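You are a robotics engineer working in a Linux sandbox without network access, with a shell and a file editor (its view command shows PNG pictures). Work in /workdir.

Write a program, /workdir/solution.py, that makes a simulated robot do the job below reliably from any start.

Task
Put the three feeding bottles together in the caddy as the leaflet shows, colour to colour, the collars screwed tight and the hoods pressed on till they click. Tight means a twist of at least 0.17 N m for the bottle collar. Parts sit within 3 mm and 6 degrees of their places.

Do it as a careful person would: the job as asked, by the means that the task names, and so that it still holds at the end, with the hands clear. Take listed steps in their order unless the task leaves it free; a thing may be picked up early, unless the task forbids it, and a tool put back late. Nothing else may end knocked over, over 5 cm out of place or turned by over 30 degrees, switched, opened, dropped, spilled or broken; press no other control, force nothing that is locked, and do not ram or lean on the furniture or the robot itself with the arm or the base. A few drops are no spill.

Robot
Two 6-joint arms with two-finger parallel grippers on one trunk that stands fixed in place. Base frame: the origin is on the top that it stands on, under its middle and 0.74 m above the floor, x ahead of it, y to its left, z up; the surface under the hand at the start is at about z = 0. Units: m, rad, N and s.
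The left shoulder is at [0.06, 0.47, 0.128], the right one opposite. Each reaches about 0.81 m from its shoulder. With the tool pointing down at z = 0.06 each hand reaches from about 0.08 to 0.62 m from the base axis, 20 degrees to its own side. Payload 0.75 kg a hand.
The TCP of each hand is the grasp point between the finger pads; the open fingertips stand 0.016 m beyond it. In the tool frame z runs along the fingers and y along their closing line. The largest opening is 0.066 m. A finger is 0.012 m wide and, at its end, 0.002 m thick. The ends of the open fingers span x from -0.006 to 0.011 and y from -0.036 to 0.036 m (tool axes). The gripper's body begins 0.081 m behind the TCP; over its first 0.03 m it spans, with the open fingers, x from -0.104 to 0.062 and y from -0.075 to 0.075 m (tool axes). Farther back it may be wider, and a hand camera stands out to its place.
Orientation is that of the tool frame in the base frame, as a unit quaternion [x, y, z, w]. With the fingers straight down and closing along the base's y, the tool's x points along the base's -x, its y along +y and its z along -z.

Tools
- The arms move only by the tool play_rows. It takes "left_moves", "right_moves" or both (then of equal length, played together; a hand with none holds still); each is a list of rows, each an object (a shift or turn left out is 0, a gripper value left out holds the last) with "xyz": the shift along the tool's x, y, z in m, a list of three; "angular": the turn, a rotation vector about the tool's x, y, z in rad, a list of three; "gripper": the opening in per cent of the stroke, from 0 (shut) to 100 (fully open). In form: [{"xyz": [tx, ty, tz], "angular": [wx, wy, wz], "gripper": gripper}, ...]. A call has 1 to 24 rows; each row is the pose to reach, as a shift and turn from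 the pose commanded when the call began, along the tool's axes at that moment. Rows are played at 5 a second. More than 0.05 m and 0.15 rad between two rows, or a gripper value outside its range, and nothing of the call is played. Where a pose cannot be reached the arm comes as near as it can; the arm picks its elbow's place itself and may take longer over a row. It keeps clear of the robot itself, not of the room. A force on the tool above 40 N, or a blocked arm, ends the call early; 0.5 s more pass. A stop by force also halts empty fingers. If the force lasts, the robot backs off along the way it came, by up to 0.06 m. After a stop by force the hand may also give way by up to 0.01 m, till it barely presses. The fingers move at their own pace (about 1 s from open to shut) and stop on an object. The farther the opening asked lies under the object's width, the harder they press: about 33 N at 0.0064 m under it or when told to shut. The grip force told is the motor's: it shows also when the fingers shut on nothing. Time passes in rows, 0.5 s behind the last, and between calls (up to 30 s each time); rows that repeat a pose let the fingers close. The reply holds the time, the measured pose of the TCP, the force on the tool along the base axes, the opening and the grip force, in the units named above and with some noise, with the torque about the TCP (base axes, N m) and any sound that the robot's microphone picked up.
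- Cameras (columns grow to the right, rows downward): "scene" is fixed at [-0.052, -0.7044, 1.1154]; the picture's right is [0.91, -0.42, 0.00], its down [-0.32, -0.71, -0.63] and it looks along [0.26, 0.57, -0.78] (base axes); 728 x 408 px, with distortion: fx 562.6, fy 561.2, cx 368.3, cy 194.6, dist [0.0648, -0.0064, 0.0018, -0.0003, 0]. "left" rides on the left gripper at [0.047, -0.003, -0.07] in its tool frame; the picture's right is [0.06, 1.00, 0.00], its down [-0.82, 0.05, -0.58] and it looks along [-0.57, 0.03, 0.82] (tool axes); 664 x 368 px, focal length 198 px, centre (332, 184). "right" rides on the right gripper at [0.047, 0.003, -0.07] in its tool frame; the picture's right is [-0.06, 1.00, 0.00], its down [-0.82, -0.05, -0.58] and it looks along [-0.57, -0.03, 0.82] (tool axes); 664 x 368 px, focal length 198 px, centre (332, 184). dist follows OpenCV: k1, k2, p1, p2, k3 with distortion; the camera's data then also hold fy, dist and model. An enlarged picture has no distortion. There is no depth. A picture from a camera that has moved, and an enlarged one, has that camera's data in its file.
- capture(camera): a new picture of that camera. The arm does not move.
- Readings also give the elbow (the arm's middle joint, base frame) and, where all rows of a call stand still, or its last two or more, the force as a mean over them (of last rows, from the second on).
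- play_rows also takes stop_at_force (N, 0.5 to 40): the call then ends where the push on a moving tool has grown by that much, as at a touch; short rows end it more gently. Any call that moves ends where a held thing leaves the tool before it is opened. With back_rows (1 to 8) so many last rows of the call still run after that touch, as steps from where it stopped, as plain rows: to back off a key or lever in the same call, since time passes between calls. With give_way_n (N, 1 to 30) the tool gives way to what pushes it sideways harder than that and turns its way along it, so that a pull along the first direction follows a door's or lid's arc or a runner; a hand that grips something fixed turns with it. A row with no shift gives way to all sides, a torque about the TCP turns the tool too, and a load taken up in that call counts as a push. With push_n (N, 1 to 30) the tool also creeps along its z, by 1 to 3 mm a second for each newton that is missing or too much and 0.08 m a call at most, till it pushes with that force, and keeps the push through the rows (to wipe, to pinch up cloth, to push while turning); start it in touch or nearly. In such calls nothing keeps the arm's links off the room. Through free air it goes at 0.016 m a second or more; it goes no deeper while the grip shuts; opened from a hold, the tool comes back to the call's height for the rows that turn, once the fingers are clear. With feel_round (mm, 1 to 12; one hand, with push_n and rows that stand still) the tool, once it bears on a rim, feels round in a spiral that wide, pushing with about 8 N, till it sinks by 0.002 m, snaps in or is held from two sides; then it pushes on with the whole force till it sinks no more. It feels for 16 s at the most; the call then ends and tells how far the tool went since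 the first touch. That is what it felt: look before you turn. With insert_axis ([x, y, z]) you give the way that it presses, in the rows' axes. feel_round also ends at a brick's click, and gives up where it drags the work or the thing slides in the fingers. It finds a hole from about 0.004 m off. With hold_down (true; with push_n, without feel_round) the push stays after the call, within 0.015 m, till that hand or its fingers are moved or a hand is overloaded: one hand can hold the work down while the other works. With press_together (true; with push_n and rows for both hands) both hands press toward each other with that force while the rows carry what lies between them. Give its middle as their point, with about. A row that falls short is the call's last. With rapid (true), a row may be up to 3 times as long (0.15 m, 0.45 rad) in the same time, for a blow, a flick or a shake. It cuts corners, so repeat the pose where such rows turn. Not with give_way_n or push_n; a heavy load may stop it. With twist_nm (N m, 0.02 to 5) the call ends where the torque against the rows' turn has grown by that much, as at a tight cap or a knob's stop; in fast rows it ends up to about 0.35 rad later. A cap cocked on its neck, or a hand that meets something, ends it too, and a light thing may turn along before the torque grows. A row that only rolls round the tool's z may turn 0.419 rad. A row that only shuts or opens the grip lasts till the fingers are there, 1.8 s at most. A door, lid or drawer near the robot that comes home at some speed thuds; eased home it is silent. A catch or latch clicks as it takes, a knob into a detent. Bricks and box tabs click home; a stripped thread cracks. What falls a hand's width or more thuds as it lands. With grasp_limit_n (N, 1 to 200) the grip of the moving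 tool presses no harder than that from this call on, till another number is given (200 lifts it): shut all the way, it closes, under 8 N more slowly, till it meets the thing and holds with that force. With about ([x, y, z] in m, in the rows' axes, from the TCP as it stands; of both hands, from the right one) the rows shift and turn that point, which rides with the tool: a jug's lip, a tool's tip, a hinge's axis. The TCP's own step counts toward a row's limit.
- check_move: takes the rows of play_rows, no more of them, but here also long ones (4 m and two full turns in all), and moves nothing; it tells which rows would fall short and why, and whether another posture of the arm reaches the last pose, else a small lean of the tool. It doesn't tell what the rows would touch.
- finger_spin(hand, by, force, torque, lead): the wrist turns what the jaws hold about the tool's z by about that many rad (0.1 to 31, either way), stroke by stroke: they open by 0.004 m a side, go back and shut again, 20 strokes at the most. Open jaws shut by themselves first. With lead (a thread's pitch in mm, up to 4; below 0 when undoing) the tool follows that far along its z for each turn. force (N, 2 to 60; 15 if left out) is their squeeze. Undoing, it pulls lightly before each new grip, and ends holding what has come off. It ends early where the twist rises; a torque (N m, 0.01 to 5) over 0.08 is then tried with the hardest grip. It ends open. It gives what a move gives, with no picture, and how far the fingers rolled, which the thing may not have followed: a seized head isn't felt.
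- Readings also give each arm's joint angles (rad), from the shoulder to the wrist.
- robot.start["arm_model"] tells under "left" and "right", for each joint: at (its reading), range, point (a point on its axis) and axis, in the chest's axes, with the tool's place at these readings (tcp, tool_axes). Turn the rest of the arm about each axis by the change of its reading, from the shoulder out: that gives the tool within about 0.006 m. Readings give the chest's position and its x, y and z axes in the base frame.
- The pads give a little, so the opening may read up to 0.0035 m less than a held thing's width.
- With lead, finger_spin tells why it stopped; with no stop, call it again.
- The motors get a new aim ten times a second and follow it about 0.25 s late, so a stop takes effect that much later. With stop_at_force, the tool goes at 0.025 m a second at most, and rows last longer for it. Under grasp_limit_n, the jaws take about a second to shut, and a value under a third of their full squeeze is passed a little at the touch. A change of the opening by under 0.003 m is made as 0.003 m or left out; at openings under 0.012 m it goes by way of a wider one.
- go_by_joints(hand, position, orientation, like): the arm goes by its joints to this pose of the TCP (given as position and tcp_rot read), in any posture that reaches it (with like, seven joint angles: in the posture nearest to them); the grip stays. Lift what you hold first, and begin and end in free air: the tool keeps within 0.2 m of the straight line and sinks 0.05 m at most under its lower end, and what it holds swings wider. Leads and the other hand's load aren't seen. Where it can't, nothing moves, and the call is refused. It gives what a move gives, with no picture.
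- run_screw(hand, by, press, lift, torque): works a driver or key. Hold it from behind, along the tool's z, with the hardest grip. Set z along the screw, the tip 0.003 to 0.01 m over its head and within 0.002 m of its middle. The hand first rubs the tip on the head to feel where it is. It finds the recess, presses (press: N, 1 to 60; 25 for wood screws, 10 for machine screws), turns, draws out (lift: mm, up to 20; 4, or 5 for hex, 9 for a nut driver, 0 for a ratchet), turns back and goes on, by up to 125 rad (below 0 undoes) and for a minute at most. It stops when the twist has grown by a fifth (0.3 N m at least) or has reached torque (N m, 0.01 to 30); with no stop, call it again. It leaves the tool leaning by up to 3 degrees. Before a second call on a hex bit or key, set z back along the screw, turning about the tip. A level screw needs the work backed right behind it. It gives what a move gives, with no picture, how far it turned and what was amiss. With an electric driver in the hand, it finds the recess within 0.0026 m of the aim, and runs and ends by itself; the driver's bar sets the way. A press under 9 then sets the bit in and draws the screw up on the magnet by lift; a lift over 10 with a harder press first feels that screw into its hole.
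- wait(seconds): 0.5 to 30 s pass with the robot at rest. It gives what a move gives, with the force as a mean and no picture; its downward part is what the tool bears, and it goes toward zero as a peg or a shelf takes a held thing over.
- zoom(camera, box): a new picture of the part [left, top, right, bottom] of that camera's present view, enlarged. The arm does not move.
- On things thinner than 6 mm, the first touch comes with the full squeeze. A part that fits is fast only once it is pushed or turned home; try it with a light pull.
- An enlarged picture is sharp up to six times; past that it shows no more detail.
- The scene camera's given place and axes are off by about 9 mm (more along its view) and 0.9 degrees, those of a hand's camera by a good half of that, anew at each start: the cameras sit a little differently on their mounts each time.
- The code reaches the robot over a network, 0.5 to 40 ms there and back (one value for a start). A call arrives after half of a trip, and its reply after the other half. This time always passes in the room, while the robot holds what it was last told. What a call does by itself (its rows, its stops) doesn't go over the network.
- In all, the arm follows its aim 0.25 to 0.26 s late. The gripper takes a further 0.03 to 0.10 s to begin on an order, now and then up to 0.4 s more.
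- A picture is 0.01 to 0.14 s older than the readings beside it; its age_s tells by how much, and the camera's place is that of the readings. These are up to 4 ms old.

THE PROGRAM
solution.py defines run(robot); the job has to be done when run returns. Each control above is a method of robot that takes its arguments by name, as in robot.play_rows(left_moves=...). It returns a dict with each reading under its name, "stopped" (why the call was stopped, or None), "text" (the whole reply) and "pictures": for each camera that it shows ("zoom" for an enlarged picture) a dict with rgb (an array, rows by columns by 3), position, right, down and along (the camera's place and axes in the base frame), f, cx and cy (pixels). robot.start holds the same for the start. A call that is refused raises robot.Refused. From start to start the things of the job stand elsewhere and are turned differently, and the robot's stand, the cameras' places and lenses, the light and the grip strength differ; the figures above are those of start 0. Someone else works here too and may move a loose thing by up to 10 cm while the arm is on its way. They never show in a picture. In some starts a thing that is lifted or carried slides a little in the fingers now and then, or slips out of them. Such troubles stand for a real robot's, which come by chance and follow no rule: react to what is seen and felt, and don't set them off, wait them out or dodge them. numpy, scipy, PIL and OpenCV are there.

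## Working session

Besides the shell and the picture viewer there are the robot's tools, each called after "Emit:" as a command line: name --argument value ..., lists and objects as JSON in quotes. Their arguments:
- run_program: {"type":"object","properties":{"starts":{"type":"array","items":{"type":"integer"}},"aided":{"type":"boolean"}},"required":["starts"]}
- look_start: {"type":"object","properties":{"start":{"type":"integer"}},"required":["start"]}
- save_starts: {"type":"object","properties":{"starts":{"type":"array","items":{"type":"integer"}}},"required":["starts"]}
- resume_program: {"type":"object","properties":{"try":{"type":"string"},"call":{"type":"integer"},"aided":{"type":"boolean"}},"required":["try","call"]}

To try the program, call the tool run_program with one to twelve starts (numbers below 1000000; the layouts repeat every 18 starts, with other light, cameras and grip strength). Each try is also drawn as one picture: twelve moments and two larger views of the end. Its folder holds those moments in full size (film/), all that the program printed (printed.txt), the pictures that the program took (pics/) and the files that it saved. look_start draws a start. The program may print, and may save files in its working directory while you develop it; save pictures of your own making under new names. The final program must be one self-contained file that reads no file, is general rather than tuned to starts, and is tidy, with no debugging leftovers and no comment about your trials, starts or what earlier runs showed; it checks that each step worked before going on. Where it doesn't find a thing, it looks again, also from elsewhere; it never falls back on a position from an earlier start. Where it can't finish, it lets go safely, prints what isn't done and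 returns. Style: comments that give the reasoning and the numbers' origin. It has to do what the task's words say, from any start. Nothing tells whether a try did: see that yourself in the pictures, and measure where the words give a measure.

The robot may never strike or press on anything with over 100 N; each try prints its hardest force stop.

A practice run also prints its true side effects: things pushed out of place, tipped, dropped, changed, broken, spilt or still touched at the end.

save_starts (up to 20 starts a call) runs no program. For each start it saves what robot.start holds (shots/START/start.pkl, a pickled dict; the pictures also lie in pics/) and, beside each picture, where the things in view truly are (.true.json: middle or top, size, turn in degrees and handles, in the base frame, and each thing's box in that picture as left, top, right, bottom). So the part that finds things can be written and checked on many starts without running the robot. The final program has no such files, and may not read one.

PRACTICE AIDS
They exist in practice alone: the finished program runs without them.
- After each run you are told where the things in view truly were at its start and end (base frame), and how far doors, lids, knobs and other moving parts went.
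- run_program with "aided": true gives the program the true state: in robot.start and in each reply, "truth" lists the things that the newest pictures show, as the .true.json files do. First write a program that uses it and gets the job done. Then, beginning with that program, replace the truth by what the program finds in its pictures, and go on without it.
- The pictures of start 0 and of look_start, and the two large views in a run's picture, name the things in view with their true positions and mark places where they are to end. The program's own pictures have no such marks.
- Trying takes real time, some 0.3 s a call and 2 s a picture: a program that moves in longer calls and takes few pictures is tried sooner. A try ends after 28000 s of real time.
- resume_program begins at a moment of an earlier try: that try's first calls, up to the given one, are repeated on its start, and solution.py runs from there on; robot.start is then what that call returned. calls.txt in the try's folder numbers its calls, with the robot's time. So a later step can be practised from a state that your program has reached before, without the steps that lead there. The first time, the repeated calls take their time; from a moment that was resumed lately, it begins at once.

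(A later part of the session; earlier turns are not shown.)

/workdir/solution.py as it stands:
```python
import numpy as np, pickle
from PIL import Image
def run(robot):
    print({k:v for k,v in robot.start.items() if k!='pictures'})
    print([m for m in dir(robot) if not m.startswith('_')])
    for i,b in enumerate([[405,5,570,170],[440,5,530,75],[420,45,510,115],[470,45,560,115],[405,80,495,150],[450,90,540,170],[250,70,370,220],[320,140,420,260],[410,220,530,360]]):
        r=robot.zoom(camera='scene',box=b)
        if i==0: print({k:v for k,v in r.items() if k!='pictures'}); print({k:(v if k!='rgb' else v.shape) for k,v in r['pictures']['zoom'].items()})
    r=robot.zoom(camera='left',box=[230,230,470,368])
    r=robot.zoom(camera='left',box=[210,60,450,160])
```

View /workdir/view/layouts.png

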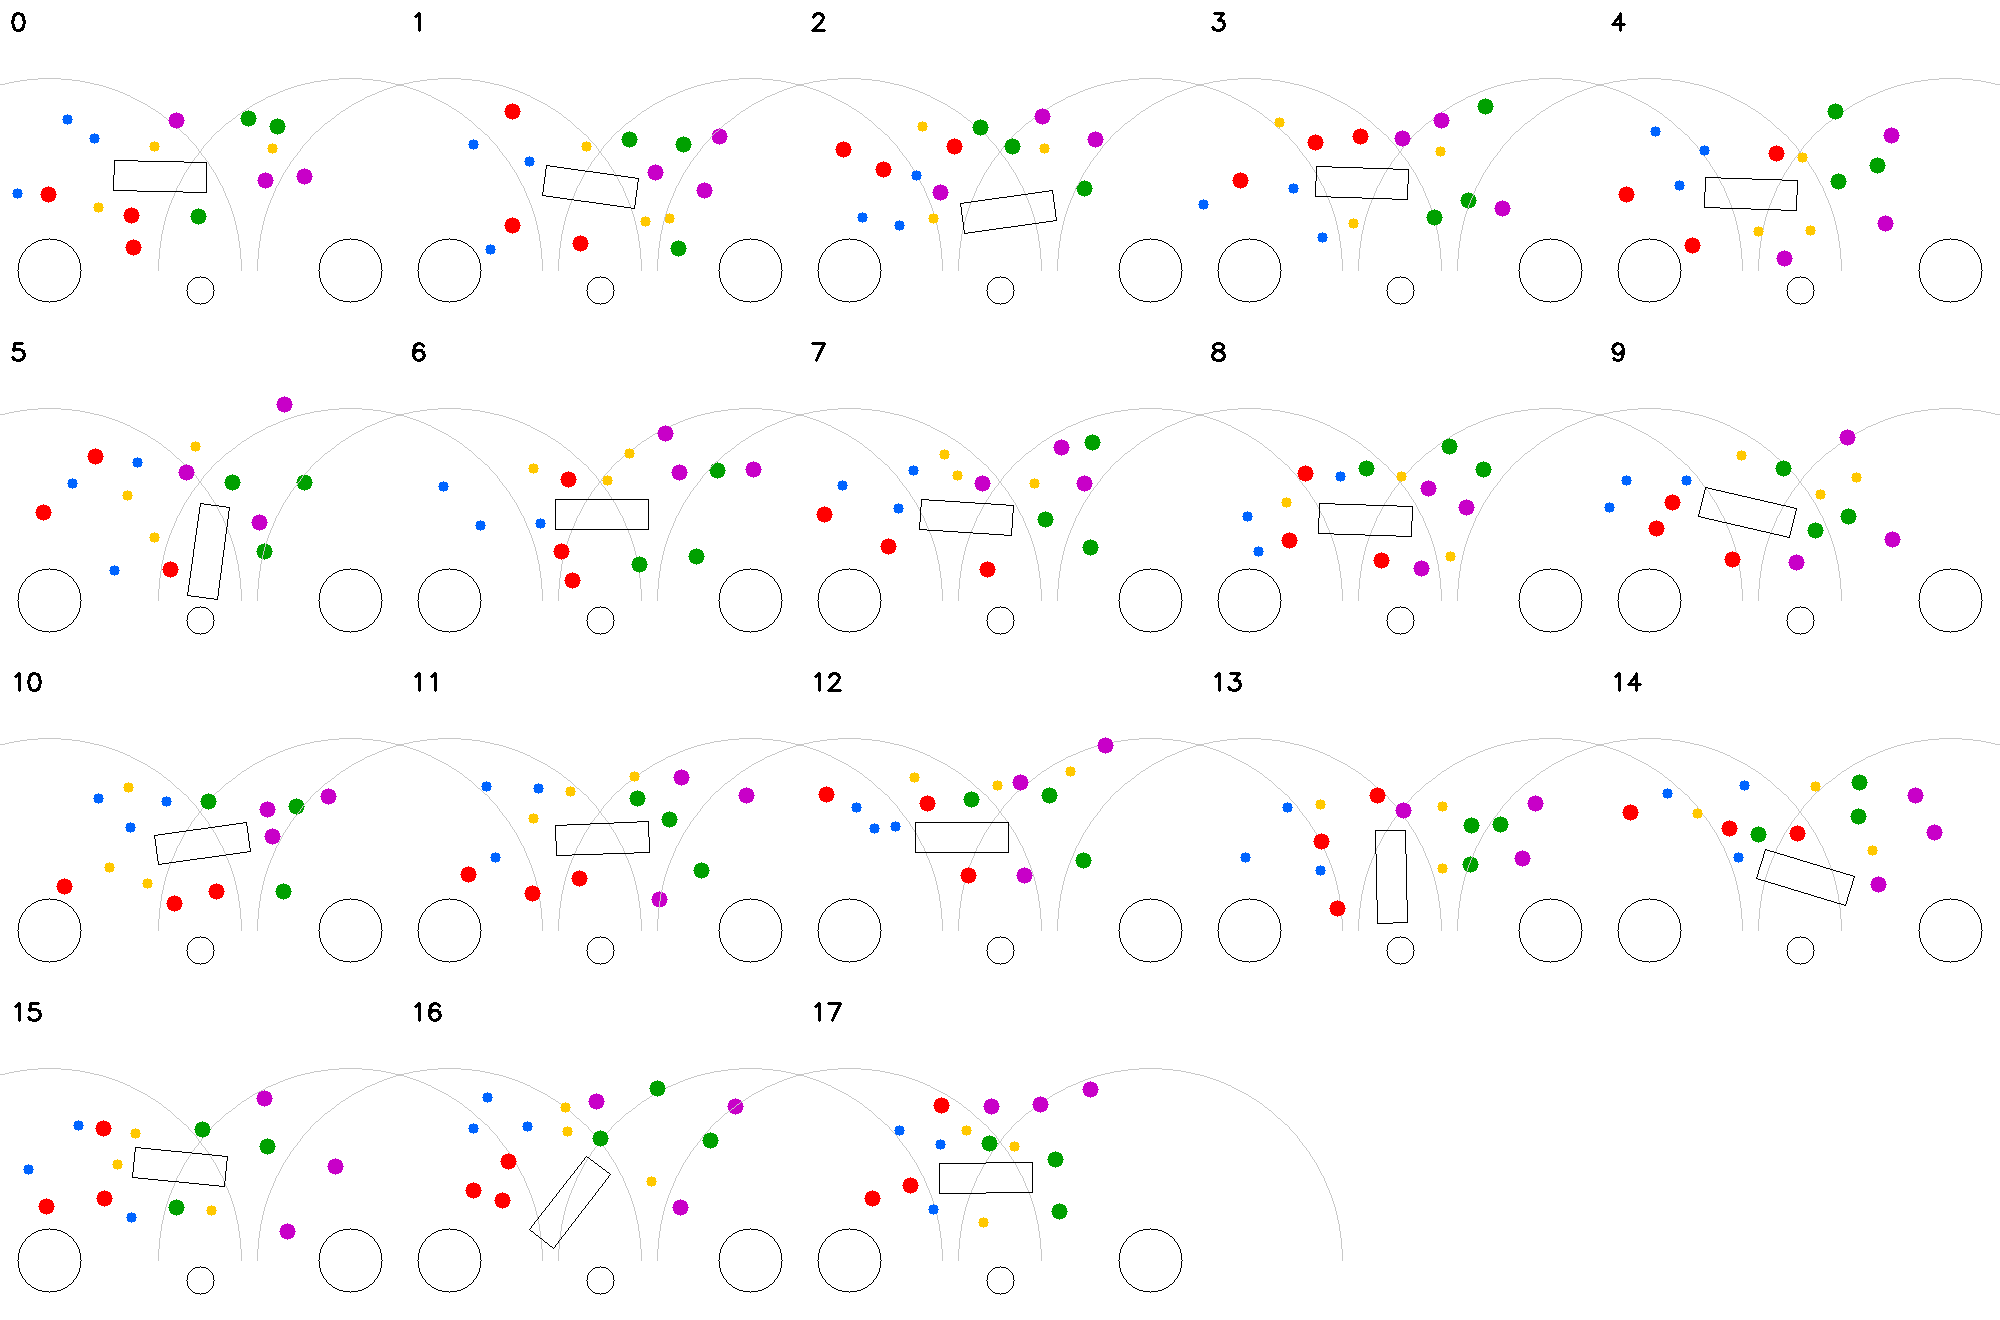

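```bash
cd /workdir; mkdir -p dev; python3 -c "
import scipy,cv2,numpy,PIL;print(scipy.__version__,cv2.__version__,numpy.__version__)
import importlib
for m in ('matplotlib','numba','torch','sklearn','mujoco'):
    print(m, importlib.util.find_spec(m) is not None)"
cat > dev/xlib.py <<'EOF'
import numpy as np, pickle, time, cv2
from scipy.spatial.transform import Rotation as Rot
SH={'left':np.array([.06,.47,.128]),'right':np.array([.06,-.47,.128])}
def Rq(q): return Rot.from_quat(q).as_matrix()
def ori(az,tilt=0.):
    d=np.array([np.cos(az),np.sin(az),0.]); z=np.sin(tilt)*d+np.array([0,0,-np.cos(tilt)])
    y=np.array([-d[1],d[0],0.]); return np.column_stack([np.cross(y,z),y,z])
def azof(h,p): return np.arctan2(p[1]-SH[h][1],p[0]-SH[h][0])
class X:
    def __init__(s,robot):
        s.r=robot; s.log=[]; s.last=dict(robot.start); s.f=open('log.txt','w')
        s.cmd={h:s.pose(h) for h in('left','right')}; s.log.append(('start',{},s.strip(robot.start),None))
    def strip(s,r):
        o={k:v for k,v in r.items() if k!='pictures'}
        return o
    def say(s,*a): print(*a,file=s.f); s.f.flush()
    def pose(s,h): return np.array(s.last[h+'_position']),Rq(s.last[h+'_tcp_rot'])
    def call(s,name,tag=None,**k):
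        t=time.time(); r=getattr(s.r,name)(**k); dt=time.time()-t
        s.last.update({a:b for a,b in r.items()})
        pics={}
        if name in('capture','zoom'):
            pics={a:dict(b) for a,b in r['pictures'].items()}
            for b in pics.values(): b['rgb']=np.array(b['rgb'])
        s.log.append((name,k,s.strip(r),pics,tag,{h:(s.cmd[h][0].copy(),s.cmd[h][1].copy()) for h in s.cmd},s.strip(s.last)))
        s.say(f'#{len(s.log)-1} {name} {tag} {dt:.1f}s pics={list(r.get("pictures",{}))} stopped={r.get("stopped")}')
        return r
    def rep(s,h):
        p,R=s.pose(h); cp,cR=s.cmd[h]; L=s.last
        s.say('   ',h,'t',L['clock'],'p',p.round(4),'err mm',((p-cp)*1e3).round(1),'deg',np.degrees(Rot.from_matrix(R@cR.T).as_rotvec()).round(2),'F',L[h+'_wrist_force'],'M',L[h+'_moment'],'gap',L[h+'_finger_gap'],L[h+'_grasp_force'])
    def rows(s,h,p,R,step=.03,astep=.12,grip=None,hold=0):
        cp,cR=s.cmd[h]; d=cR.T@(np.array(p)-cp); w=Rot.from_matrix(cR.T@R).as_rotvec()
        n=max(1,int(np.ceil(max(np.linalg.norm(d)/step,np.linalg.norm(w)/astep))))
        rows=[dict(xyz=(d*i/n).tolist(),angular=(w*i/n).tolist()) for i in list(range(1,n+1))+[n]*hold]
        if grip is not None:
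            for r in rows: r['gripper']=grip
        return rows
    def move(s,h,p,R=None,step=.03,astep=.12,grip=None,hold=0,tag=None,**k):
        p=np.array(p,float)
        if R is None: R=s.cmd[h][1]
        while True:
            rows=s.rows(h,p,R,step,astep,grip,hold)[:24]; cp,cR=s.cmd[h]
            full=len(s.rows(h,p,R,step,astep,grip,hold))<=24
            s.cmd[h]=(cp+cR@np.array(rows[-1]['xyz']),cR@Rot.from_rotvec(rows[-1]['angular']).as_matrix())
            r=s.call('play_rows',tag,**{h+'_moves':rows},**k); s.rep(h)
            if r['stopped']: s.cmd[h]=s.pose(h); return r
            if full: return r
    def goto(s,h,p,R,**k):
        s.cmd[h]=(np.array(p,float),R)
        r=s.call('go_by_joints',hand=h,position=list(map(float,p)),orientation=Rot.from_matrix(R).as_quat().tolist(),**k); s.rep(h); return r
    def grip(s,h,g,n=1,**k):
        r=s.call('play_rows',**{h+'_moves':[dict(gripper=g)]*n},**k); s.rep(h); return r
    def save(s): pickle.dump(s.log,open('log.pkl','wb'))
def run(robot):
    x=X(robot)
    try: exp(x,robot)
    except Exception as e:
        import traceback; traceback.print_exc()
    finally: x.save()
EOF
cat > dev/e1.py <<'EOF'
def exp(x,robot):
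    h='left'
    p,R=x.cmd[h]
    r=x.move(h,p+[0,0.05,0.02]); x.say(r['text'])
    x.say(type(r['pictures']), {k:type(v) for k,v in r['pictures'].items()})
    r=x.call('wait',seconds=1); x.rep(h); x.say(r['text'])
    for d in ([.001,0,0],[.002,0,0],[.002,0,0],[.002,0,0],[.002,0,0],[-.002,0,0],[-.002,0,0],[-.002,0,0],[-.002,0,0],[-.002,0,0],[0,0,.002],[0,0,.002],[0,0,.002],[0,0,.002],[0,0,-.002],[0,0,-.002],[0,0,-.002],[0,0,-.002],[0,0,-.002],[0,.002,0],[0,.002,0],[0,.002,0],[0,-.002,0],[0,-.002,0],[0,-.002,0],[0,-.002,0]):
        x.say(d); x.move(h,x.cmd[h][0]+d)
    r=x.call('capture',camera='left'); x.say(r['text'])
    r=x.call('check_move',left_moves=[dict(xyz=[-.5,0,0])]); x.say(r['text'])
    # close-ups
    for h,t,z,back in (('left',(.533,.414),.06,.03),('left',(.299,.473),.12,.06),('left',(.45,.142),.06,.03),('right',(.511,-.242),.06,.03),('right',(.356,-.328),.07,.04)):
        az=azof(h,t); d=np.array([np.cos(az),np.sin(az),0]); T=np.array([*t,0])
        x.move(h,x.cmd[h][0]*[1,1,0]+[0,0,.22])
        x.move(h,T-d*back+[0,0,.2],ori(az,.5)); x.call('capture',camera=h)
        if z<.1:
            x.move(h,T-d*back+[0,0,z-.02],ori(az,.5)); x.call('capture',camera=h); x.call('zoom',camera=h,box=[172,60,492,240])
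        else:
            x.move(h,T-d*back+[0,0,.11],ori(az,.5)); x.call('capture',camera=h); x.call('zoom',camera=h,box=[172,60,492,240])
EOF
cat dev/xlib.py dev/e1.py > solution.py
```

```text
1.16.1 4.12.0 2.3.5
matplotlib False
numba False
torch False
sklearn False
mujoco True
```

Emit:
run_program --starts '[0]'

```text
start 0: the program ran to its end; ended at 50 s after 60 calls; force stops 0; side effects: none; picture: runs/003_start0/film.png
truly, at the start (base frame, m): bottle caddy middle [0.355, 0.124, 0.017], turned -91.0 degrees; vented feeding bottle middle [0.299, 0.473, 0.056], turned 53.0 degrees; bottle vent middle [0.303, 0.569, 0.016], turned -146.0 degrees; bottle teat middle [0.259, 0.317, 0.019], turned 61.0 degrees; vented feeding bottle middle [0.132, 0.209, 0.056], turned -174.0 degrees; bottle vent middle [0.533, 0.414, 0.016], turned 44.0 degrees; bottle teat middle [0.45, 0.142, 0.019], turned 94.0 degrees; vented feeding bottle middle [0.233, 0.213, 0.056], turned 45.0 degrees; bottle vent middle [0.475, 0.33, 0.016], turned 27.0 degrees; bottle teat middle [0.441, -0.225, 0.019], turned -172.0 degrees; bottle collar middle [0.23, 0.004, 0.013], turned 131.0 degrees; bottle hood middle [0.529, 0.072, 0.025], turned -20.0 degrees; bottle collar middle [0.535, -0.15, 0.013], turned 141.0 degrees; bottle hood middle [0.341, -0.204, 0.025], turned 63.0 degrees; bottle collar middle [0.511, -0.242, 0.013], turned 114.0 degrees; bottle hood middle [0.356, -0.328, 0.025], turned -66.0 degrees
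truly, at the end (base frame, m): bottle caddy middle [0.355, 0.124, 0.017], turned -91.0 degrees; vented feeding bottle middle [0.299, 0.473, 0.056], turned 53.0 degrees; bottle vent middle [0.303, 0.569, 0.016], turned -146.0 degrees; bottle teat middle [0.259, 0.317, 0.019], turned 61.0 degrees; vented feeding bottle middle [0.132, 0.209, 0.056], turned -174.0 degrees; bottle vent middle [0.533, 0.414, 0.016], turned 44.0 degrees; bottle teat middle [0.45, 0.142, 0.019], turned 94.0 degrees; vented feeding bottle middle [0.233, 0.213, 0.056], turned 45.0 degrees; bottle teat middle [0.441, -0.225, 0.019], turned -172.0 degrees; bottle collar middle [0.23, 0.004, 0.013], turned 131.0 degrees; bottle hood middle [0.529, 0.072, 0.025], turned -20.0 degrees; bottle collar middle [0.535, -0.15, 0.013], turned 141.0 degrees; bottle hood middle [0.341, -0.204, 0.025], turned 63.0 degrees; bottle collar middle [0.511, -0.242, 0.013], turned 114.0 degrees; bottle hood middle [0.356, -0.328, 0.025], turned -66.0 degrees; bottle leaflet middle [0.707, 0.18, 0.133], turned -91.0 degrees
```

```bash
cd /workdir; d=$(ls -d runs/* | tail -1); ls $d $d/pics | head -30; cut -c1-220 $d/log.txt | grep -v '^#.*play_rows None 0' | head -150
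```

```text
runs/003_start0:
calls.txt
film
film.png
log.pkl
log.txt
pics
printed.txt
solution.py

runs/003_start0/pics:
000_left.json
000_left.png
000_right.json
000_right.png
000_scene.json
000_scene.png
033_left.json
033_left.png
037_left.json
037_left.png
040_left.json
040_left.png
041_zoom.json
041_zoom.png
044_left.json
044_left.png
047_left.json
047_left.png
048_zoom.json
#1 play_rows None 1.6s pics=[] stopped=None
    left t 1.0 p [0.3301 0.1818 0.2285] err mm [ 2.2 -3.4 -5.1] deg [0.46 0.46 0.  ] F [11.4, -13.4, 4.8] M [-0.21, -0.2, 0.06] gap 0.066 0.1
clock: 1.0
left_position: [0.3301, 0.1818, 0.2285]
left_tcp_rot: [0.0, 1.0, 0.01, -0.008]
left_wrist_force: [11.4, -13.4, 4.8]
left_moment: [-0.21, -0.2, 0.06]
left_finger_gap: 0.066
left_grasp_force: 0.1
left_joint angles: [0.819, 0.138, 0.0, 1.396, 0.0, 1.634, 0.817]
left_elbow: [0.1279, 0.397, 0.417]
right_position: [0.3181, -0.1563, 0.215]
right_tcp_rot: [-0.001, 1.0, -0.005, -0.003]
right_wrist_force: [-1.1, -1.6, -1.2]
right_moment: [0.22, -0.09, -0.02]
right_finger_gap: 0.066
right_grasp_force: 0.0
right_joint angles: [0.881, 0.166, 0.0, 1.403, 0.0, 1.583, 0.88]
right_elbow: [0.1289, -0.3871, 0.4141]
left joints allow a turn about the tool's z of: [3.84, -2.094]
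chest position: [-0.0, -0.0002, 0.128]
chest axes: [[1.0, 0.0, 0.0], [0.0, 1.0, 0.0], [0.0, 0.0, 1.0]]
<class 'dict'> {}
#2 wait None 2.0s pics=[] stopped=None
    left t 2.5 p [0.3294 0.1828 0.2289] err mm [ 1.5 -2.4 -4.7] deg [0.46 0.57 0.  ] F [10.4, -12.2, 4.4] M [-0.21, -0.17, -0.01] gap 0.066 0.0
clock: 2.5
left_position: [0.3294, 0.1828, 0.2289]
left_tcp_rot: [0.0, 1.0, 0.01, -0.009]
left_wrist_force: [10.4, -12.2, 4.4]
left_mean force: [11.34, -13.18, 4.88]
left_moment: [-0.21, -0.17, -0.01]
left_finger_gap: 0.066
left_grasp_force: 0.0
left_joint angles: [0.819, 0.134, 0.0, 1.4, 0.0, 1.635, 0.817]
left_elbow: [0.1278, 0.3981, 0.417]
right_position: [0.3181, -0.1563, 0.2151]
right_tcp_rot: [-0.001, 1.0, -0.005, -0.003]
right_wrist_force: [-0.6, -1.5, -1.5]
right_mean force: [-0.74, -2.01, -1.58]
right_moment: [0.21, -0.08, 0.03]
right_finger_gap: 0.066
right_grasp_force: 0.1
right_joint angles: [0.881, 0.166, 0.0, 1.403, 0.0, 1.583, 0.88]
right_elbow: [0.1289, -0.3871, 0.4141]
chest position: [-0.0, -0.0002, 0.128]
chest axes: [[1.0, 0.0, 0.0], [0.0, 1.0, 0.0], [0.0, 0.0, 1.0]]
[0.001, 0, 0]
    left t 3.3 p [0.3297 0.1835 0.2289] err mm [ 0.8 -1.7 -4.7] deg [ 0.57  0.57 -0.11] F [7.3, -8.8, 2.5] M [-0.11, -0.14, 0.04] gap 0.066 0.0
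[0.002, 0, 0]
#4 play_rows None 1.1s pics=[] stopped=None
    left t 4.0 p [0.3306 0.1843 0.2289] err mm [-0.3 -0.9 -4.7] deg [0.46 0.57 0.  ] F [3.1, -4.7, -0.8] M [-0.17, -0.18, 0.04] gap 0.066 0.1
[0.002, 0, 0]
#5 play_rows None 1.0s pics=[] stopped=None
    left t 4.8 p [0.3313 0.1856 0.229 ] err mm [-1.6  0.4 -4.6] deg [0.46 0.69 0.  ] F [-7.0, 5.6, -8.6] M [-0.2, -0.2, 0.04] gap 0.066 0.1
[0.002, 0, 0]
#6 play_rows None 1.1s pics=[] stopped=None
    left t 5.5 p [0.3331 0.1862 0.2314] err mm [-1.8  1.  -2.2] deg [0.34 0.46 0.  ] F [-8.2, 7.9, -8.5] M [-0.2, -0.24, 0.07] gap 0.066 0.0
[0.002, 0, 0]
#7 play_rows None 1.8s pics=[] stopped=None
    left t 6.2 p [0.3353 0.1858 0.2341] err mm [-1.6  0.6  0.5] deg [0.   0.11 0.  ] F [-10.1, 9.6, -9.6] M [-0.22, -0.22, 0.09] gap 0.066 0.0
[-0.002, 0, 0]
#8 play_rows None 1.1s pics=[] stopped=None
    left t 7.0 p [0.3354 0.1858 0.2343] err mm [0.5 0.6 0.7] deg [0. 0. 0.] F [-1.9, 3.0, -1.2] M [0.03, -0.04, -0.02] gap 0.066 0.1
[-0.002, 0, 0]
#9 play_rows None 1.0s pics=[] stopped=None
    left t 7.7 p [0.3349 0.1853 0.2343] err mm [2.  0.1 0.7] deg [0. 0. 0.] F [1.0, 1.0, 1.3] M [0.01, 0.04, -0.04] gap 0.066 0.1
[-0.002, 0, 0]
#10 play_rows None 1.0s pics=[] stopped=None
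    left t 8.4 p [0.3335 0.1849 0.2333] err mm [ 2.6 -0.3 -0.3] deg [0.11 0.11 0.  ] F [8.7, -7.6, 6.9] M [0.24, 0.18, -0.05] gap 0.066 0.0
[-0.002, 0, 0]
#11 play_rows None 1.0s pics=[] stopped=None
    left t 9.2 p [0.332  0.1851 0.2307] err mm [ 3.1 -0.1 -2.9] deg [0.46 0.46 0.  ] F [10.0, -10.4, 6.7] M [0.24, 0.2, -0.04] gap 0.066 0.2
[-0.002, 0, 0]
    left t 9.9 p [0.3309 0.1848 0.2301] err mm [ 4.  -0.4 -3.5] deg [0.46 0.57 0.  ] F [10.9, -11.2, 6.1] M [0.13, 0.12, 0.0] gap 0.066 0.1
[0, 0, 0.002]
    left t 10.7 p [0.3302 0.1843 0.23  ] err mm [ 3.3 -0.9 -5.6] deg [0.46 0.57 0.  ] F [6.2, -4.8, -1.1] M [-0.21, -0.24, -0.02] gap 0.066 0.1
[0, 0, 0.002]
#14 play_rows None 1.5s pics=[] stopped=None
    left t 11.4 p [0.3297 0.185  0.2303] err mm [ 2.8 -0.2 -7.3] deg [0.57 0.69 0.  ] F [2.7, -2.9, -3.4] M [-0.21, -0.2, -0.01] gap 0.066 0.1
[0, 0, 0.002]
    left t 12.2 p [0.3288 0.1857 0.2304] err mm [ 1.9  0.5 -9.2] deg [0.8 0.8 0. ] F [0.6, 0.2, -6.5] M [-0.23, -0.21, -0.01] gap 0.066 0.1
[0, 0, 0.002]
    left t 12.9 p [0.3282 0.1863 0.2315] err mm [  1.3   1.1 -10.1] deg [1.03 1.03 0.  ] F [-1.5, 2.2, -7.7] M [-0.2, -0.19, -0.04] gap 0.066 0.1
[0, 0, -0.002]
#17 play_rows None 1.0s pics=[] stopped=None
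    left t 13.6 p [0.3282 0.1862 0.2318] err mm [ 1.3  1.  -7.8] deg [0.92 1.03 0.  ] F [0.6, 0.5, -5.1] M [0.01, 0.01, -0.02] gap 0.066 0.1
[0, 0, -0.002]
#18 play_rows None 1.0s pics=[] stopped=None
    left t 14.4 p [0.3285 0.1858 0.232 ] err mm [ 1.6  0.6 -5.6] deg [0.8 0.8 0. ] F [6.0, -4.7, 0.9] M [0.23, 0.23, -0.06] gap 0.066 0.0
[0, 0, -0.002]
#19 play_rows None 1.0s pics=[] stopped=None
    left t 15.1 p [0.3292 0.1852 0.2321] err mm [ 2.3  0.  -3.5] deg [0.57 0.69 0.  ] F [8.1, -7.0, 3.8] M [0.21, 0.22, -0.06] gap 0.066 0.1
[0, 0, -0.002]
#20 play_rows None 1.0s pics=[] stopped=None
    left t 15.8 p [0.3295 0.1848 0.2309] err mm [ 2.6 -0.4 -2.7] deg [0.46 0.57 0.  ] F [10.4, -10.5, 7.3] M [0.21, 0.19, -0.02] gap 0.066 0.0
[0, 0, -0.002]
#21 play_rows None 1.7s pics=[] stopped=None
    left t 16.7 p [0.3298 0.184  0.2296] err mm [ 2.9 -1.2 -2. ] deg [0.34 0.46 0.  ] F [10.9, -10.7, 6.6] M [0.26, 0.2, -0.02] gap 0.066 0.0
[0, 0.002, 0]
#22 play_rows None 1.0s pics=[] stopped=None
    left t 17.4 p [0.3293 0.1842 0.2279] err mm [ 2.4 -3.  -3.7] deg [0.46 0.46 0.  ] F [10.9, -11.3, 6.4] M [0.16, 0.19, 0.02] gap 0.066 0.1
[0, 0.002, 0]
    left t 18.1 p [0.328  0.1857 0.2265] err mm [ 1.1 -3.5 -5.1] deg [0.69 0.69 0.  ] F [11.5, -13.4, 7.5] M [0.23, 0.19, 0.01] gap 0.066 0.1
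[0, 0.002, 0]
    left t 18.9 p [0.3287 0.1882 0.2273] err mm [ 1.8 -3.  -4.3] deg [0.57 0.57 0.  ] F [11.4, -13.9, 6.0] M [0.13, 0.11, 0.0] gap 0.066 0.0
[0, -0.002, 0]
    left t 19.6 p [0.3288 0.1884 0.2272] err mm [ 1.9 -0.8 -4.4] deg [0.57 0.57 0.  ] F [9.3, -8.9, 4.6] M [0.23, 0.19, 0.0] gap 0.066 0.1
[0, -0.002, 0]
    left t 20.4 p [0.3282 0.1879 0.2272] err mm [ 1.3  0.7 -4.4] deg [0.57 0.69 0.  ] F [2.6, -1.2, -2.6] M [0.1, 0.06, -0.02] gap 0.066 0.0
[0, -0.002, 0]
#27 play_rows None 1.1s pics=[] stopped=None
    left t 21.1 p [0.3278 0.1875 0.2274] err mm [ 0.9  2.3 -4.2] deg [0.46 0.57 0.  ] F [-4.1, 6.3, -8.8] M [-0.25, -0.23, -0.05] gap 0.066 0.0
[0, -0.002, 0]
#28 play_rows None 1.6s pics=[] stopped=None
    left t 21.9 p [0.3277 0.1863 0.2289] err mm [ 0.8  3.1 -2.7] deg [0.34 0.46 0.  ] F [-6.1, 7.9, -7.4] M [-0.19, -0.15, -0.04] gap 0.066 0.0
#29 capture None 1.1s pics=['left'] stopped=None
taken
#30 check_move None 0.3s pics=[] stopped=None
left hand would fall short: row 1 (row 1: the arm is stretched; short by 0.331 m and 0.0 rad; no clear posture reaches the last pose from here)
#31 play_rows None 1.1s pics=[] stopped=None
    left t 22.7 p [0.3292 0.1838 0.2228] err mm [2.3 0.6 2.8] deg [-0.23 -0.11  0.  ] F [7.3, -5.7, 6.4] M [0.2, 0.18, -0.05] gap 0.066 0.1
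#32 play_rows None 2.2s pics=[] stopped=None
    left t 25.2 p [0.5015 0.418  0.2038] err mm [-1.7  0.5  3.8] deg [-0.72 -0.44  0.18] F [1.4, 0.0, 5.8] M [0.11, 0.27, -0.02] gap 0.066 0.0
#33 capture None 1.4s pics=['left'] stopped=None
#34 play_rows None 2.0s pics=[] stopped=None
    left t 27.0 p [0.5027 0.4163 0.0462] err mm [-0.5 -1.2  6.2] deg [-0.89 -0.54  0.38] F [3.7, 0.0, 5.7] M [0.1, 0.22, -0.03] gap 0.066 0.1
#35 capture None 1.6s pics=['left'] stopped=None
#36 zoom None 0.9s pics=['zoom'] stopped=None
#37 play_rows None 2.3s pics=[] stopped=None
    left t 29.0 p [0.5027 0.4178 0.2032] err mm [ -0.5   0.3 -16.8] deg [-0.66  1.92  0.04] F [-0.7, -0.6, -8.9] M [-0.12, -0.17, 0.06] gap 0.066 0.0
#38 play_rows None 2.8s pics=[] stopped=None
    left t 31.6 p [0.2404 0.4725 0.2017] err mm [1.4 0.3 1.7] deg [-0.83 -0.43 -0.22] F [8.2, -4.2, 6.6] M [0.11, -0.29, 0.08] gap 0.066 0.1
#39 capture None 1.4s pics=['left'] stopped=None
#40 play_rows None 1.6s pics=[] stopped=None
    left t 33.0 p [0.2386 0.4691 0.1147] err mm [-0.4 -3.1  4.7] deg [-1.03 -1.15  0.08] F [-4.3, 2.4, 8.6] M [-0.11, 0.22, 0.0] gap 0.066 0.0
#41 capture None 1.7s pics=['left'] stopped=None
#42 zoom None 1.2s pics=['zoom'] stopped=None
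#43 play_rows None 1.5s pics=[] stopped=None
    left t 34.5 p [0.2375 0.4705 0.2139] err mm [-1.5 -1.7 -6.1] deg [-0.86 -0.43 -0.11] F [-7.0, -2.7, -8.9] M [0.13, -0.22, 0.03] gap 0.066 0.2
#44 play_rows None 3.9s pics=[] stopped=None
    left t 37.6 p [0.4234 0.1667 0.2018] err mm [-3.6  5.4  1.8] deg [-0.3  -0.17  0.32] F [-11.7, 8.9, -6.0] M [-0.06, -0.27, 0.06] gap 0.066 0.0
#45 capture None 1.5s pics=['left'] stopped=None
#46 play_rows None 2.1s pics=[] stopped=None
    left t 39.4 p [0.4297 0.1579 0.0491] err mm [ 2.7 -3.4  9.1] deg [-0.91 -0.63  0.04] F [2.9, -1.9, 5.0] M [0.13, 0.27, 0.05] gap 0.066 0.0
#47 capture None 1.5s pics=['left'] stopped=None
#48 zoom None 1.0s pics=['zoom'] stopped=None
#49 play_rows None 1.0s pics=[] stopped=None
    right t 40.2 p [ 0.3174 -0.157   0.2174] err mm [-0.5 -0.8 -2.6] deg [-0.34 -0.    0.12] F [-5.1, -7.0, -5.6] M [0.26, -0.2, 0.05] gap 0.066 0.1
#50 play_rows None 2.8s pics=[] stopped=None
    right t 42.1 p [ 0.4845 -0.251   0.195 ] err mm [ 0.3  4.5 -5. ] deg [-0.29  0.88 -0.34] F [7.4, 4.1, 4.2] M [-0.19, 0.2, -0.01] gap 0.066 0.0
```

```bash
cd /workdir; cat > dev/mont.py <<'EOF'
import sys,cv2,numpy as np
def mont(ims,cols=2,out='view/m.png',labels=None,scale=1.):
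    ims=[cv2.resize(i,None,fx=scale,fy=scale,interpolation=cv2.INTER_AREA) if scale!=1 else i for i in ims]
    H=max(i.shape[0] for i in ims);W=max(i.shape[1] for i in ims); rows=-(-len(ims)//cols)
    M=np.zeros((H*rows,W*cols,3),np.uint8)
    for k,i in enumerate(ims):
        M[(k//cols)*H:(k//cols)*H+i.shape[0],(k%cols)*W:(k%cols)*W+i.shape[1]]=i
        if labels: cv2.putText(M,str(labels[k]),((k%cols)*W+4,(k//cols)*H+16),0,.5,(0,255,255),1)
    cv2.imwrite(out,M)
if __name__=='__main__':
    cols=int(sys.argv[1]); fs=sys.argv[2:]; sc=1.
    if fs[0].replace('.','').isdigit(): sc=float(fs[0]); fs=fs[1:]
    mont([cv2.imread(f) for f in fs],cols,labels=[f.split('/')[-1] for f in fs],scale=sc)
EOF
d=runs/003_start0/pics; ls $d/*.png | tr '\n' ' '; python3 dev/mont.py 2 $d/040_left.png $d/041_zoom.png $d/047_left.png $d/048_zoom.png $d/05[0-9]_zoom.png $d/06*_zoom.png
```

```text
runs/003_start0/pics/000_left.png runs/003_start0/pics/000_right.png runs/003_start0/pics/000_scene.png runs/003_start0/pics/033_left.png runs/003_start0/pics/037_left.png runs/003_start0/pics/040_left.png runs/003_start0/pics/041_zoom.png runs/003_start0/pics/044_left.png runs/003_start0/pics/047_left.png runs/003_start0/pics/048_zoom.png runs/003_start0/pics/051_left.png runs/003_start0/pics/054_left.png runs/003_start0/pics/055_zoom.png runs/003_start0/pics/058_right.png runs/003_start0/pics/060_right.png runs/003_start0/pics/061_zoom.png runs/003_start0/pics/065_right.png runs/003_start0/pics/067_right.png runs/003_start0/pics/068_zoom.png 
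```

View /workdir/view/m.png

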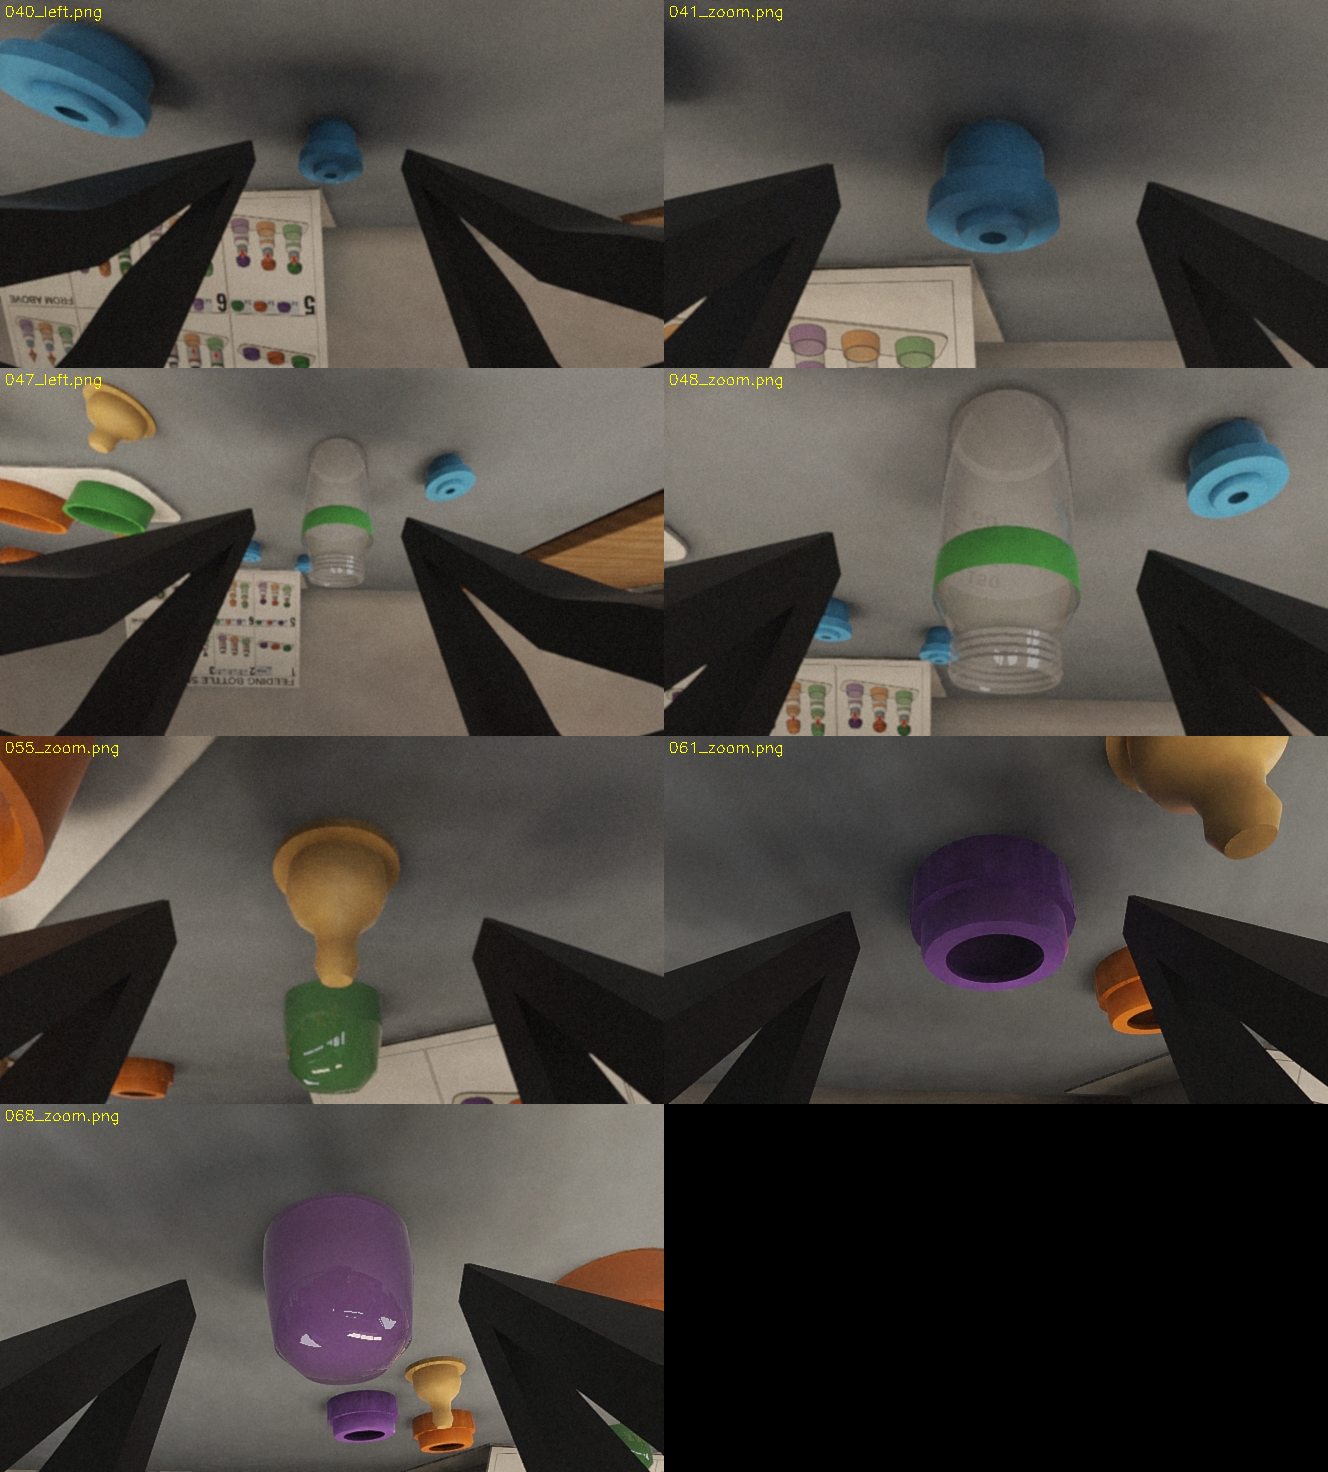

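```bash
cd /workdir; cat > dev/kin0.py <<'EOF'
import numpy as np, pickle,sys
from scipy.spatial.transform import Rotation as Rot
from scipy.optimize import least_squares
np.set_printoptions(suppress=True,linewidth=200,precision=4)
log=pickle.load(open(sys.argv[1],'rb'))
am=log[0][2]['arm_model']; chest=np.array(log[0][2]['chest position'])
def fk(h,q):
    m=am[h]; p=np.array(m['tcp']); R=np.array(m['tool_axes']).T
    for j in (6,5,4,3,1,0):
        a=np.array(m['axis'][j]); a/=np.linalg.norm(a); Q=Rot.from_rotvec(a*(q[j]-m['at'][j])).as_matrix(); o=np.array(m['point'][j])
        p=o+Q@(p-o); R=Q@R
    return p+[0,0,.128],R
def ik(h,p,R,q0):
    idx=[0,1,3,4,5,6]
    def f(x):
        q=np.zeros(7); q[idx]=x; a,B=fk(h,q); return np.r_[a-p,.2*Rot.from_matrix(B@R.T).as_rotvec()]
    return least_squares(f,np.array(q0)[idx]).x
for h in am:
    m=am[h]; P=np.array(m['point']); print(np.linalg.norm(P[3]-P[1]),np.linalg.norm(P[5]-P[3]),np.linalg.norm(np.array(m['tcp'])-P[5]), np.arctan2(np.hypot(*(P[3]-P[1])[:2]),(P[3]-P[1])[2]),np.arctan2(np.hypot(*(P[5]-P[3])[:2]),(P[5]-P[3])[2]),m['at'])
for i,e in enumerate(log[1:]):
    if e[0]!='play_rows': continue
    h='left' if 'left_moves' in e[1] else 'right'; r=e[2]; q=np.array(r[h+'_joint angles'])
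    p,R=fk(h,q); qc=ik(h,*e[5][h],q)
    print(i+1,h[0],'fkerr',((p-r[h+'_position'])*1e3).round(1),'q',q[[0,1,3,4,5,6]].round(2),'cmd-q mrad',((qc-q[[0,1,3,4,5,6]])*1e3).round(0))
EOF
python3 dev/kin0.py runs/003_start0/log.pkl
```

```text
0.3058999182739348 0.2999572469536284 0.19982164547415776 0.4458234934329085 1.5391198495705156 [0.89605, 0.24976, 0.0, 1.28945, -0.00052, 1.6174, 0.89518]
0.3058515162623851 0.2999316422120214 0.19970913849896807 0.361347668712226 1.5691292795040548 [0.88191, 0.16528, 0.0, 1.40394, 0.0014, 1.58249, 0.87965]
1 l fkerr [-0.4 -0.2 -0.2] q [0.82 0.14 1.4  0.   1.63 0.82] cmd-q mrad [ -2. -21.  10.  -2.  -1.  -1.]
3 l fkerr [-0.3 -0.3 -0.2] q [0.82 0.13 1.4  0.   1.64 0.81] cmd-q mrad [ -2. -14.   3.  -2.  -1.   1.]
4 l fkerr [-0.1 -0.1 -0.2] q [0.81 0.13 1.4  0.   1.64 0.81] cmd-q mrad [ -1. -10.  -4.  -2.   1.  -1.]
5 l fkerr [-0.2 -0.3 -0.3] q [0.81 0.13 1.4  0.   1.64 0.81] cmd-q mrad [ -2.  -5. -10.  -2.   0.  -1.]
6 l fkerr [ 0.  -0.1 -0. ] q [0.8  0.13 1.39 0.   1.64 0.8 ] cmd-q mrad [-1.  0. -8. -2. -2. -2.]
7 l fkerr [ 0.1  0.2 -0.1] q [0.8  0.13 1.38 0.   1.64 0.8 ] cmd-q mrad [-0.  5. -5. -2. -1. -1.]
8 l fkerr [ 0.   0.2 -0.3] q [0.8  0.13 1.38 0.   1.64 0.8 ] cmd-q mrad [ 3.  0.  1. -2. -2.  2.]
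9 l fkerr [-0.   0.1 -0.3] q [0.8  0.13 1.38 0.   1.64 0.8 ] cmd-q mrad [ 5. -5.  8. -2. -4.  4.]
10 l fkerr [ 0.2 -0.   0.2] q [0.81 0.13 1.38 0.   1.64 0.81] cmd-q mrad [  6. -10.  12.  -2.  -5.   5.]
11 l fkerr [-0.5 -0.2 -0.5] q [0.81 0.13 1.4  0.   1.64 0.81] cmd-q mrad [  5. -14.   8.  -2.  -5.   6.]
12 l fkerr [-0.2 -0.2  0.2] q [0.81 0.13 1.4  0.   1.64 0.81] cmd-q mrad [  7. -18.  13.  -2.  -6.   8.]
13 l fkerr [0.2 0.  0.3] q [0.81 0.13 1.4  0.   1.64 0.81] cmd-q mrad [  6. -18.   6.  -2.   0.   6.]
14 l fkerr [ 0.3 -0.2  0. ] q [0.81 0.13 1.4  0.   1.64 0.81] cmd-q mrad [  6. -17.  -1.  -2.   4.   6.]
15 l fkerr [ 0.2  0.1 -0. ] q [0.81 0.13 1.4  0.   1.65 0.81] cmd-q mrad [  6. -17.  -9.  -2.   4.   6.]
16 l fkerr [ 0.1  0.2 -0.8] q [0.81 0.13 1.4  0.   1.66 0.81] cmd-q mrad [  6. -17. -15.  -2.   5.   6.]
17 l fkerr [0.3 0.2 0.3] q [0.81 0.13 1.39 0.   1.66 0.81] cmd-q mrad [  6. -15.  -6.  -2.  -2.   6.]
18 l fkerr [0.2 0.3 0. ] q [0.81 0.13 1.39 0.   1.65 0.81] cmd-q mrad [  6. -15.   2.  -2.  -7.   5.]
19 l fkerr [-0.3 -0.3 -0.1] q [0.82 0.13 1.39 0.   1.65 0.81] cmd-q mrad [  4. -16.   9.  -2.  -9.   5.]
20 l fkerr [-0.3 -0.3 -0.4] q [0.82 0.13 1.4  0.   1.64 0.81] cmd-q mrad [  4. -16.  11.  -2.  -8.   5.]
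21 l fkerr [-0.1 -0.1 -0. ] q [0.82 0.13 1.4  0.   1.63 0.81] cmd-q mrad [  4. -17.  15.  -2.  -8.   5.]
22 l fkerr [ 0.1  0.1 -0.4] q [0.82 0.13 1.41 0.   1.63 0.81] cmd-q mrad [  0. -22.  15.  -2.  -6.   2.]
23 l fkerr [-0.1  0.1 -0.1] q [0.82 0.13 1.42 0.   1.63 0.81] cmd-q mrad [ -3. -23.  12.  -2.  -7.  -2.]
24 l fkerr [-0.2 -0.1  0.4] q [0.81 0.12 1.42 0.   1.63 0.81] cmd-q mrad [ -2. -21.  14.  -2.  -7.  -0.]
25 l fkerr [-0.2 -0.5  0.5] q [0.81 0.12 1.42 0.   1.63 0.81] cmd-q mrad [  2. -16.   7.  -2.  -4.   3.]
26 l fkerr [-0.4 -0.2 -0.1] q [0.81 0.12 1.42 0.   1.63 0.81] cmd-q mrad [  3. -11.  -1.  -2.  -3.   5.]
27 l fkerr [-0.  -0.4  0.3] q [0.81 0.12 1.42 0.   1.63 0.81] cmd-q mrad [ 6. -6. -6. -2. -1.  6.]
28 l fkerr [ 0.  -0.3  0.2] q [0.82 0.12 1.42 0.   1.63 0.81] cmd-q mrad [ 7. -0. -8. -2. -1.  9.]
31 l fkerr [-0.  -0.4 -0. ] q [0.82 0.12 1.44 0.   1.59 0.82] cmd-q mrad [ 5. -1. 11. -2. -4.  7.]
32 l fkerr [ 0.4 -0.4  0.3] q [ 0.11 -0.03  1.77  0.02  0.89 -0.01] cmd-q mrad [  6.  12.  -4. -17.   2.   8.]
34 l fkerr [-0.1  0.4 -0. ] q [ 0.12  0.19  2.06  0.03  0.37 -0.02] cmd-q mrad [  3.  18.  -5. -30.  -2.  16.]
37 l fkerr [ 0.2 -0.2  0.1] q [ 0.11  0.    1.73  0.02  0.95 -0.01] cmd-q mrad [  8. -24. -18. -21.   9.  11.]
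38 l fkerr [0.2 0.1 0. ] q [-0.05 -0.97  2.44  0.04  1.17 -0.04] cmd-q mrad [ 40.  -3.   4. -37.   4.  44.]
40 l fkerr [ 0.2  0.1 -0. ] q [-0.01 -0.98  2.74  0.02  0.86 -0.  ] cmd-q mrad [ -2.  26.   2. -17.  -6.   1.]
43 l fkerr [-0.  -0.2  0.2] q [-0.02 -0.98  2.4   0.02  1.21 -0.01] cmd-q mrad [ 12.  17. -28. -21.  20.  11.]
44 l fkerr [ 0.  -0.1 -0.4] q [0.7  0.07 1.66 0.   0.91 0.  ] cmd-q mrad [  4.  23. -27.  -2.   9.  -1.]
46 l fkerr [ 0.  -0.1 -0.3] q [ 0.7   0.29  1.91  0.01  0.43 -0.  ] cmd-q mrad [-1. 11. 13. -7. -6.  4.]
49 r fkerr [ 0.4  0.  -0.1] q [ 0.88  0.17  1.4  -0.    1.6   0.88] cmd-q mrad [-1. -1. -7.  3.  3. -0.]
50 r fkerr [-0.   0.1  0.1] q [ 0.48  0.1   1.64 -0.    0.92  0.02] cmd-q mrad [-10. -19.  13.   5. -11. -18.]
52 r fkerr [0.  0.4 0.2] q [ 0.48  0.27  1.94 -0.    0.42  0.02] cmd-q mrad [ -7.  19.  -3.   3.  -7. -18.]
55 r fkerr [ 0.4 -0.2  0.4] q [ 0.47  0.09  1.6   0.    0.98 -0.  ] cmd-q mrad [  2. -22. -11.  -5.   0.   4.]
56 r fkerr [-0.1 -0.1  0.4] q [ 0.44 -0.53  2.23  0.01  0.94 -0.01] cmd-q mrad [  9. -14.  16. -14.  -4.  11.]
58 r fkerr [-0.1  0.1  0.2] q [ 0.43 -0.3   2.6   0.04  0.32 -0.05] cmd-q mrad [ 14.  21.   8. -43. -14.  45.]
```

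```bash
cd /workdir; cat > dev/kin.py <<'EOF'
SIDE={'left':-1.,'right':1.}
L1,L2,L3,A0=.3059,.3,.1997,.1961
def rz(a): c,s=np.cos(a),np.sin(a); return np.array([[c,-s,0],[s,c,0],[0,0,1.]])
def ry(a): c,s=np.cos(a),np.sin(a); return np.array([[c,0,s],[0,1.,0],[-s,0,c]])
def canon(h,q): s=SIDE[h]; return np.array([s*q[0],q[1],q[3],s*q[4],q[5],s*q[6]])
def uncanon(h,t): s=SIDE[h]; return [float(v) for v in (s*t[0],t[1],0,t[2],s*t[3],t[4],s*t[5])]
def fk(h,t):
    A=rz(t[0]); F=A@ry(t[1]+t[2]); R=F@rz(t[3])@ry(t[4])@rz(t[5])
    return SH[h]+L1*(A@ry(t[1]+A0))[:,2]+L2*F[:,2]+L3*R[:,2],R
def wrap(a): return (a+np.pi)%(2*np.pi)-np.pi
def ik(h,p,R):
    w=p-L3*R[:,2]-SH[h]; phi=np.arctan2(w[1],w[0]); r=np.hypot(w[0],w[1]); D=np.linalg.norm(w)
    c=(D*D-L1*L1-L2*L2)/(2*L1*L2)
    if abs(c)>1: return None
    e=np.arccos(c); a=np.arctan2(r,w[2])-np.arctan2(L2*np.sin(e),L1+L2*c)
    M=(rz(phi)@ry(a+e)).T@R
    return np.array([phi,a-A0,e+A0,np.arctan2(M[1,2],M[0,2]),np.arccos(np.clip(M[2,2],-1,1)),np.arctan2(M[2,1],-M[2,0])])
EOF
cat > dev/e2.py <<'EOF'
def exp(x,robot):
    rng=np.random.default_rng(1); H=('left','right'); rec=[]
    for (r,z,tilt) in ((.3,.2,0.),(.5,.2,.3),(.58,.19,.6)):
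        tc={}
        for h in H:
            az=-SIDE[h]*-.35*-1; az=SIDE[h]*.35
            p=SH[h]*[1,1,0]+[r*np.cos(az),r*np.sin(az),z]; R=ori(az,tilt)
            x.goto(h,p,R); tc[h]=ik(h,p,R); rec.append((h,'goto',tc[h].copy(),dict(x.last)))
        t0={h:tc[h].copy() for h in H}
        for i in range(30):
            k={}; n=[1,1,2,4][i%4]; hold=[0,0,2][i%3]
            for h in H:
                t=t0[h]+rng.uniform(-1,1,6)*np.array([.02,.035,.035,.04,.03,.04])*(1 if i%2 else .6)
                p,R=fk(h,t); cp,cR=x.cmd[h]; d=cR.T@(p-cp); w=Rot.from_matrix(cR.T@R).as_rotvec()
                if n==1 and (np.linalg.norm(d)>.048 or np.linalg.norm(w)>.14): t=(t+tc[h])/2; p,R=fk(h,t); d=cR.T@(p-cp); w=Rot.from_matrix(cR.T@R).as_rotvec()
                k[h+'_moves']=[dict(xyz=(d*j/n).tolist(),angular=(w*j/n).tolist()) for j in list(range(1,n+1))+[n]*hold]
                x.cmd[h]=(p,R); tc[h]=t
            x.call('play_rows',**k)
            for h in H: rec.append((h,(n,hold),tc[h].copy(),dict(x.last)))
        for j in range(3):
            x.call('wait',seconds=1)
            for h in H: rec.append((h,'wait',tc[h].copy(),dict(x.last)))
    for r in rec: r[3].pop('pictures',None)
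    pickle.dump(rec,open('rec.pkl','wb'))
EOF
cat dev/xlib.py dev/kin.py dev/e2.py > solution.py
```

```text
(no output)
```

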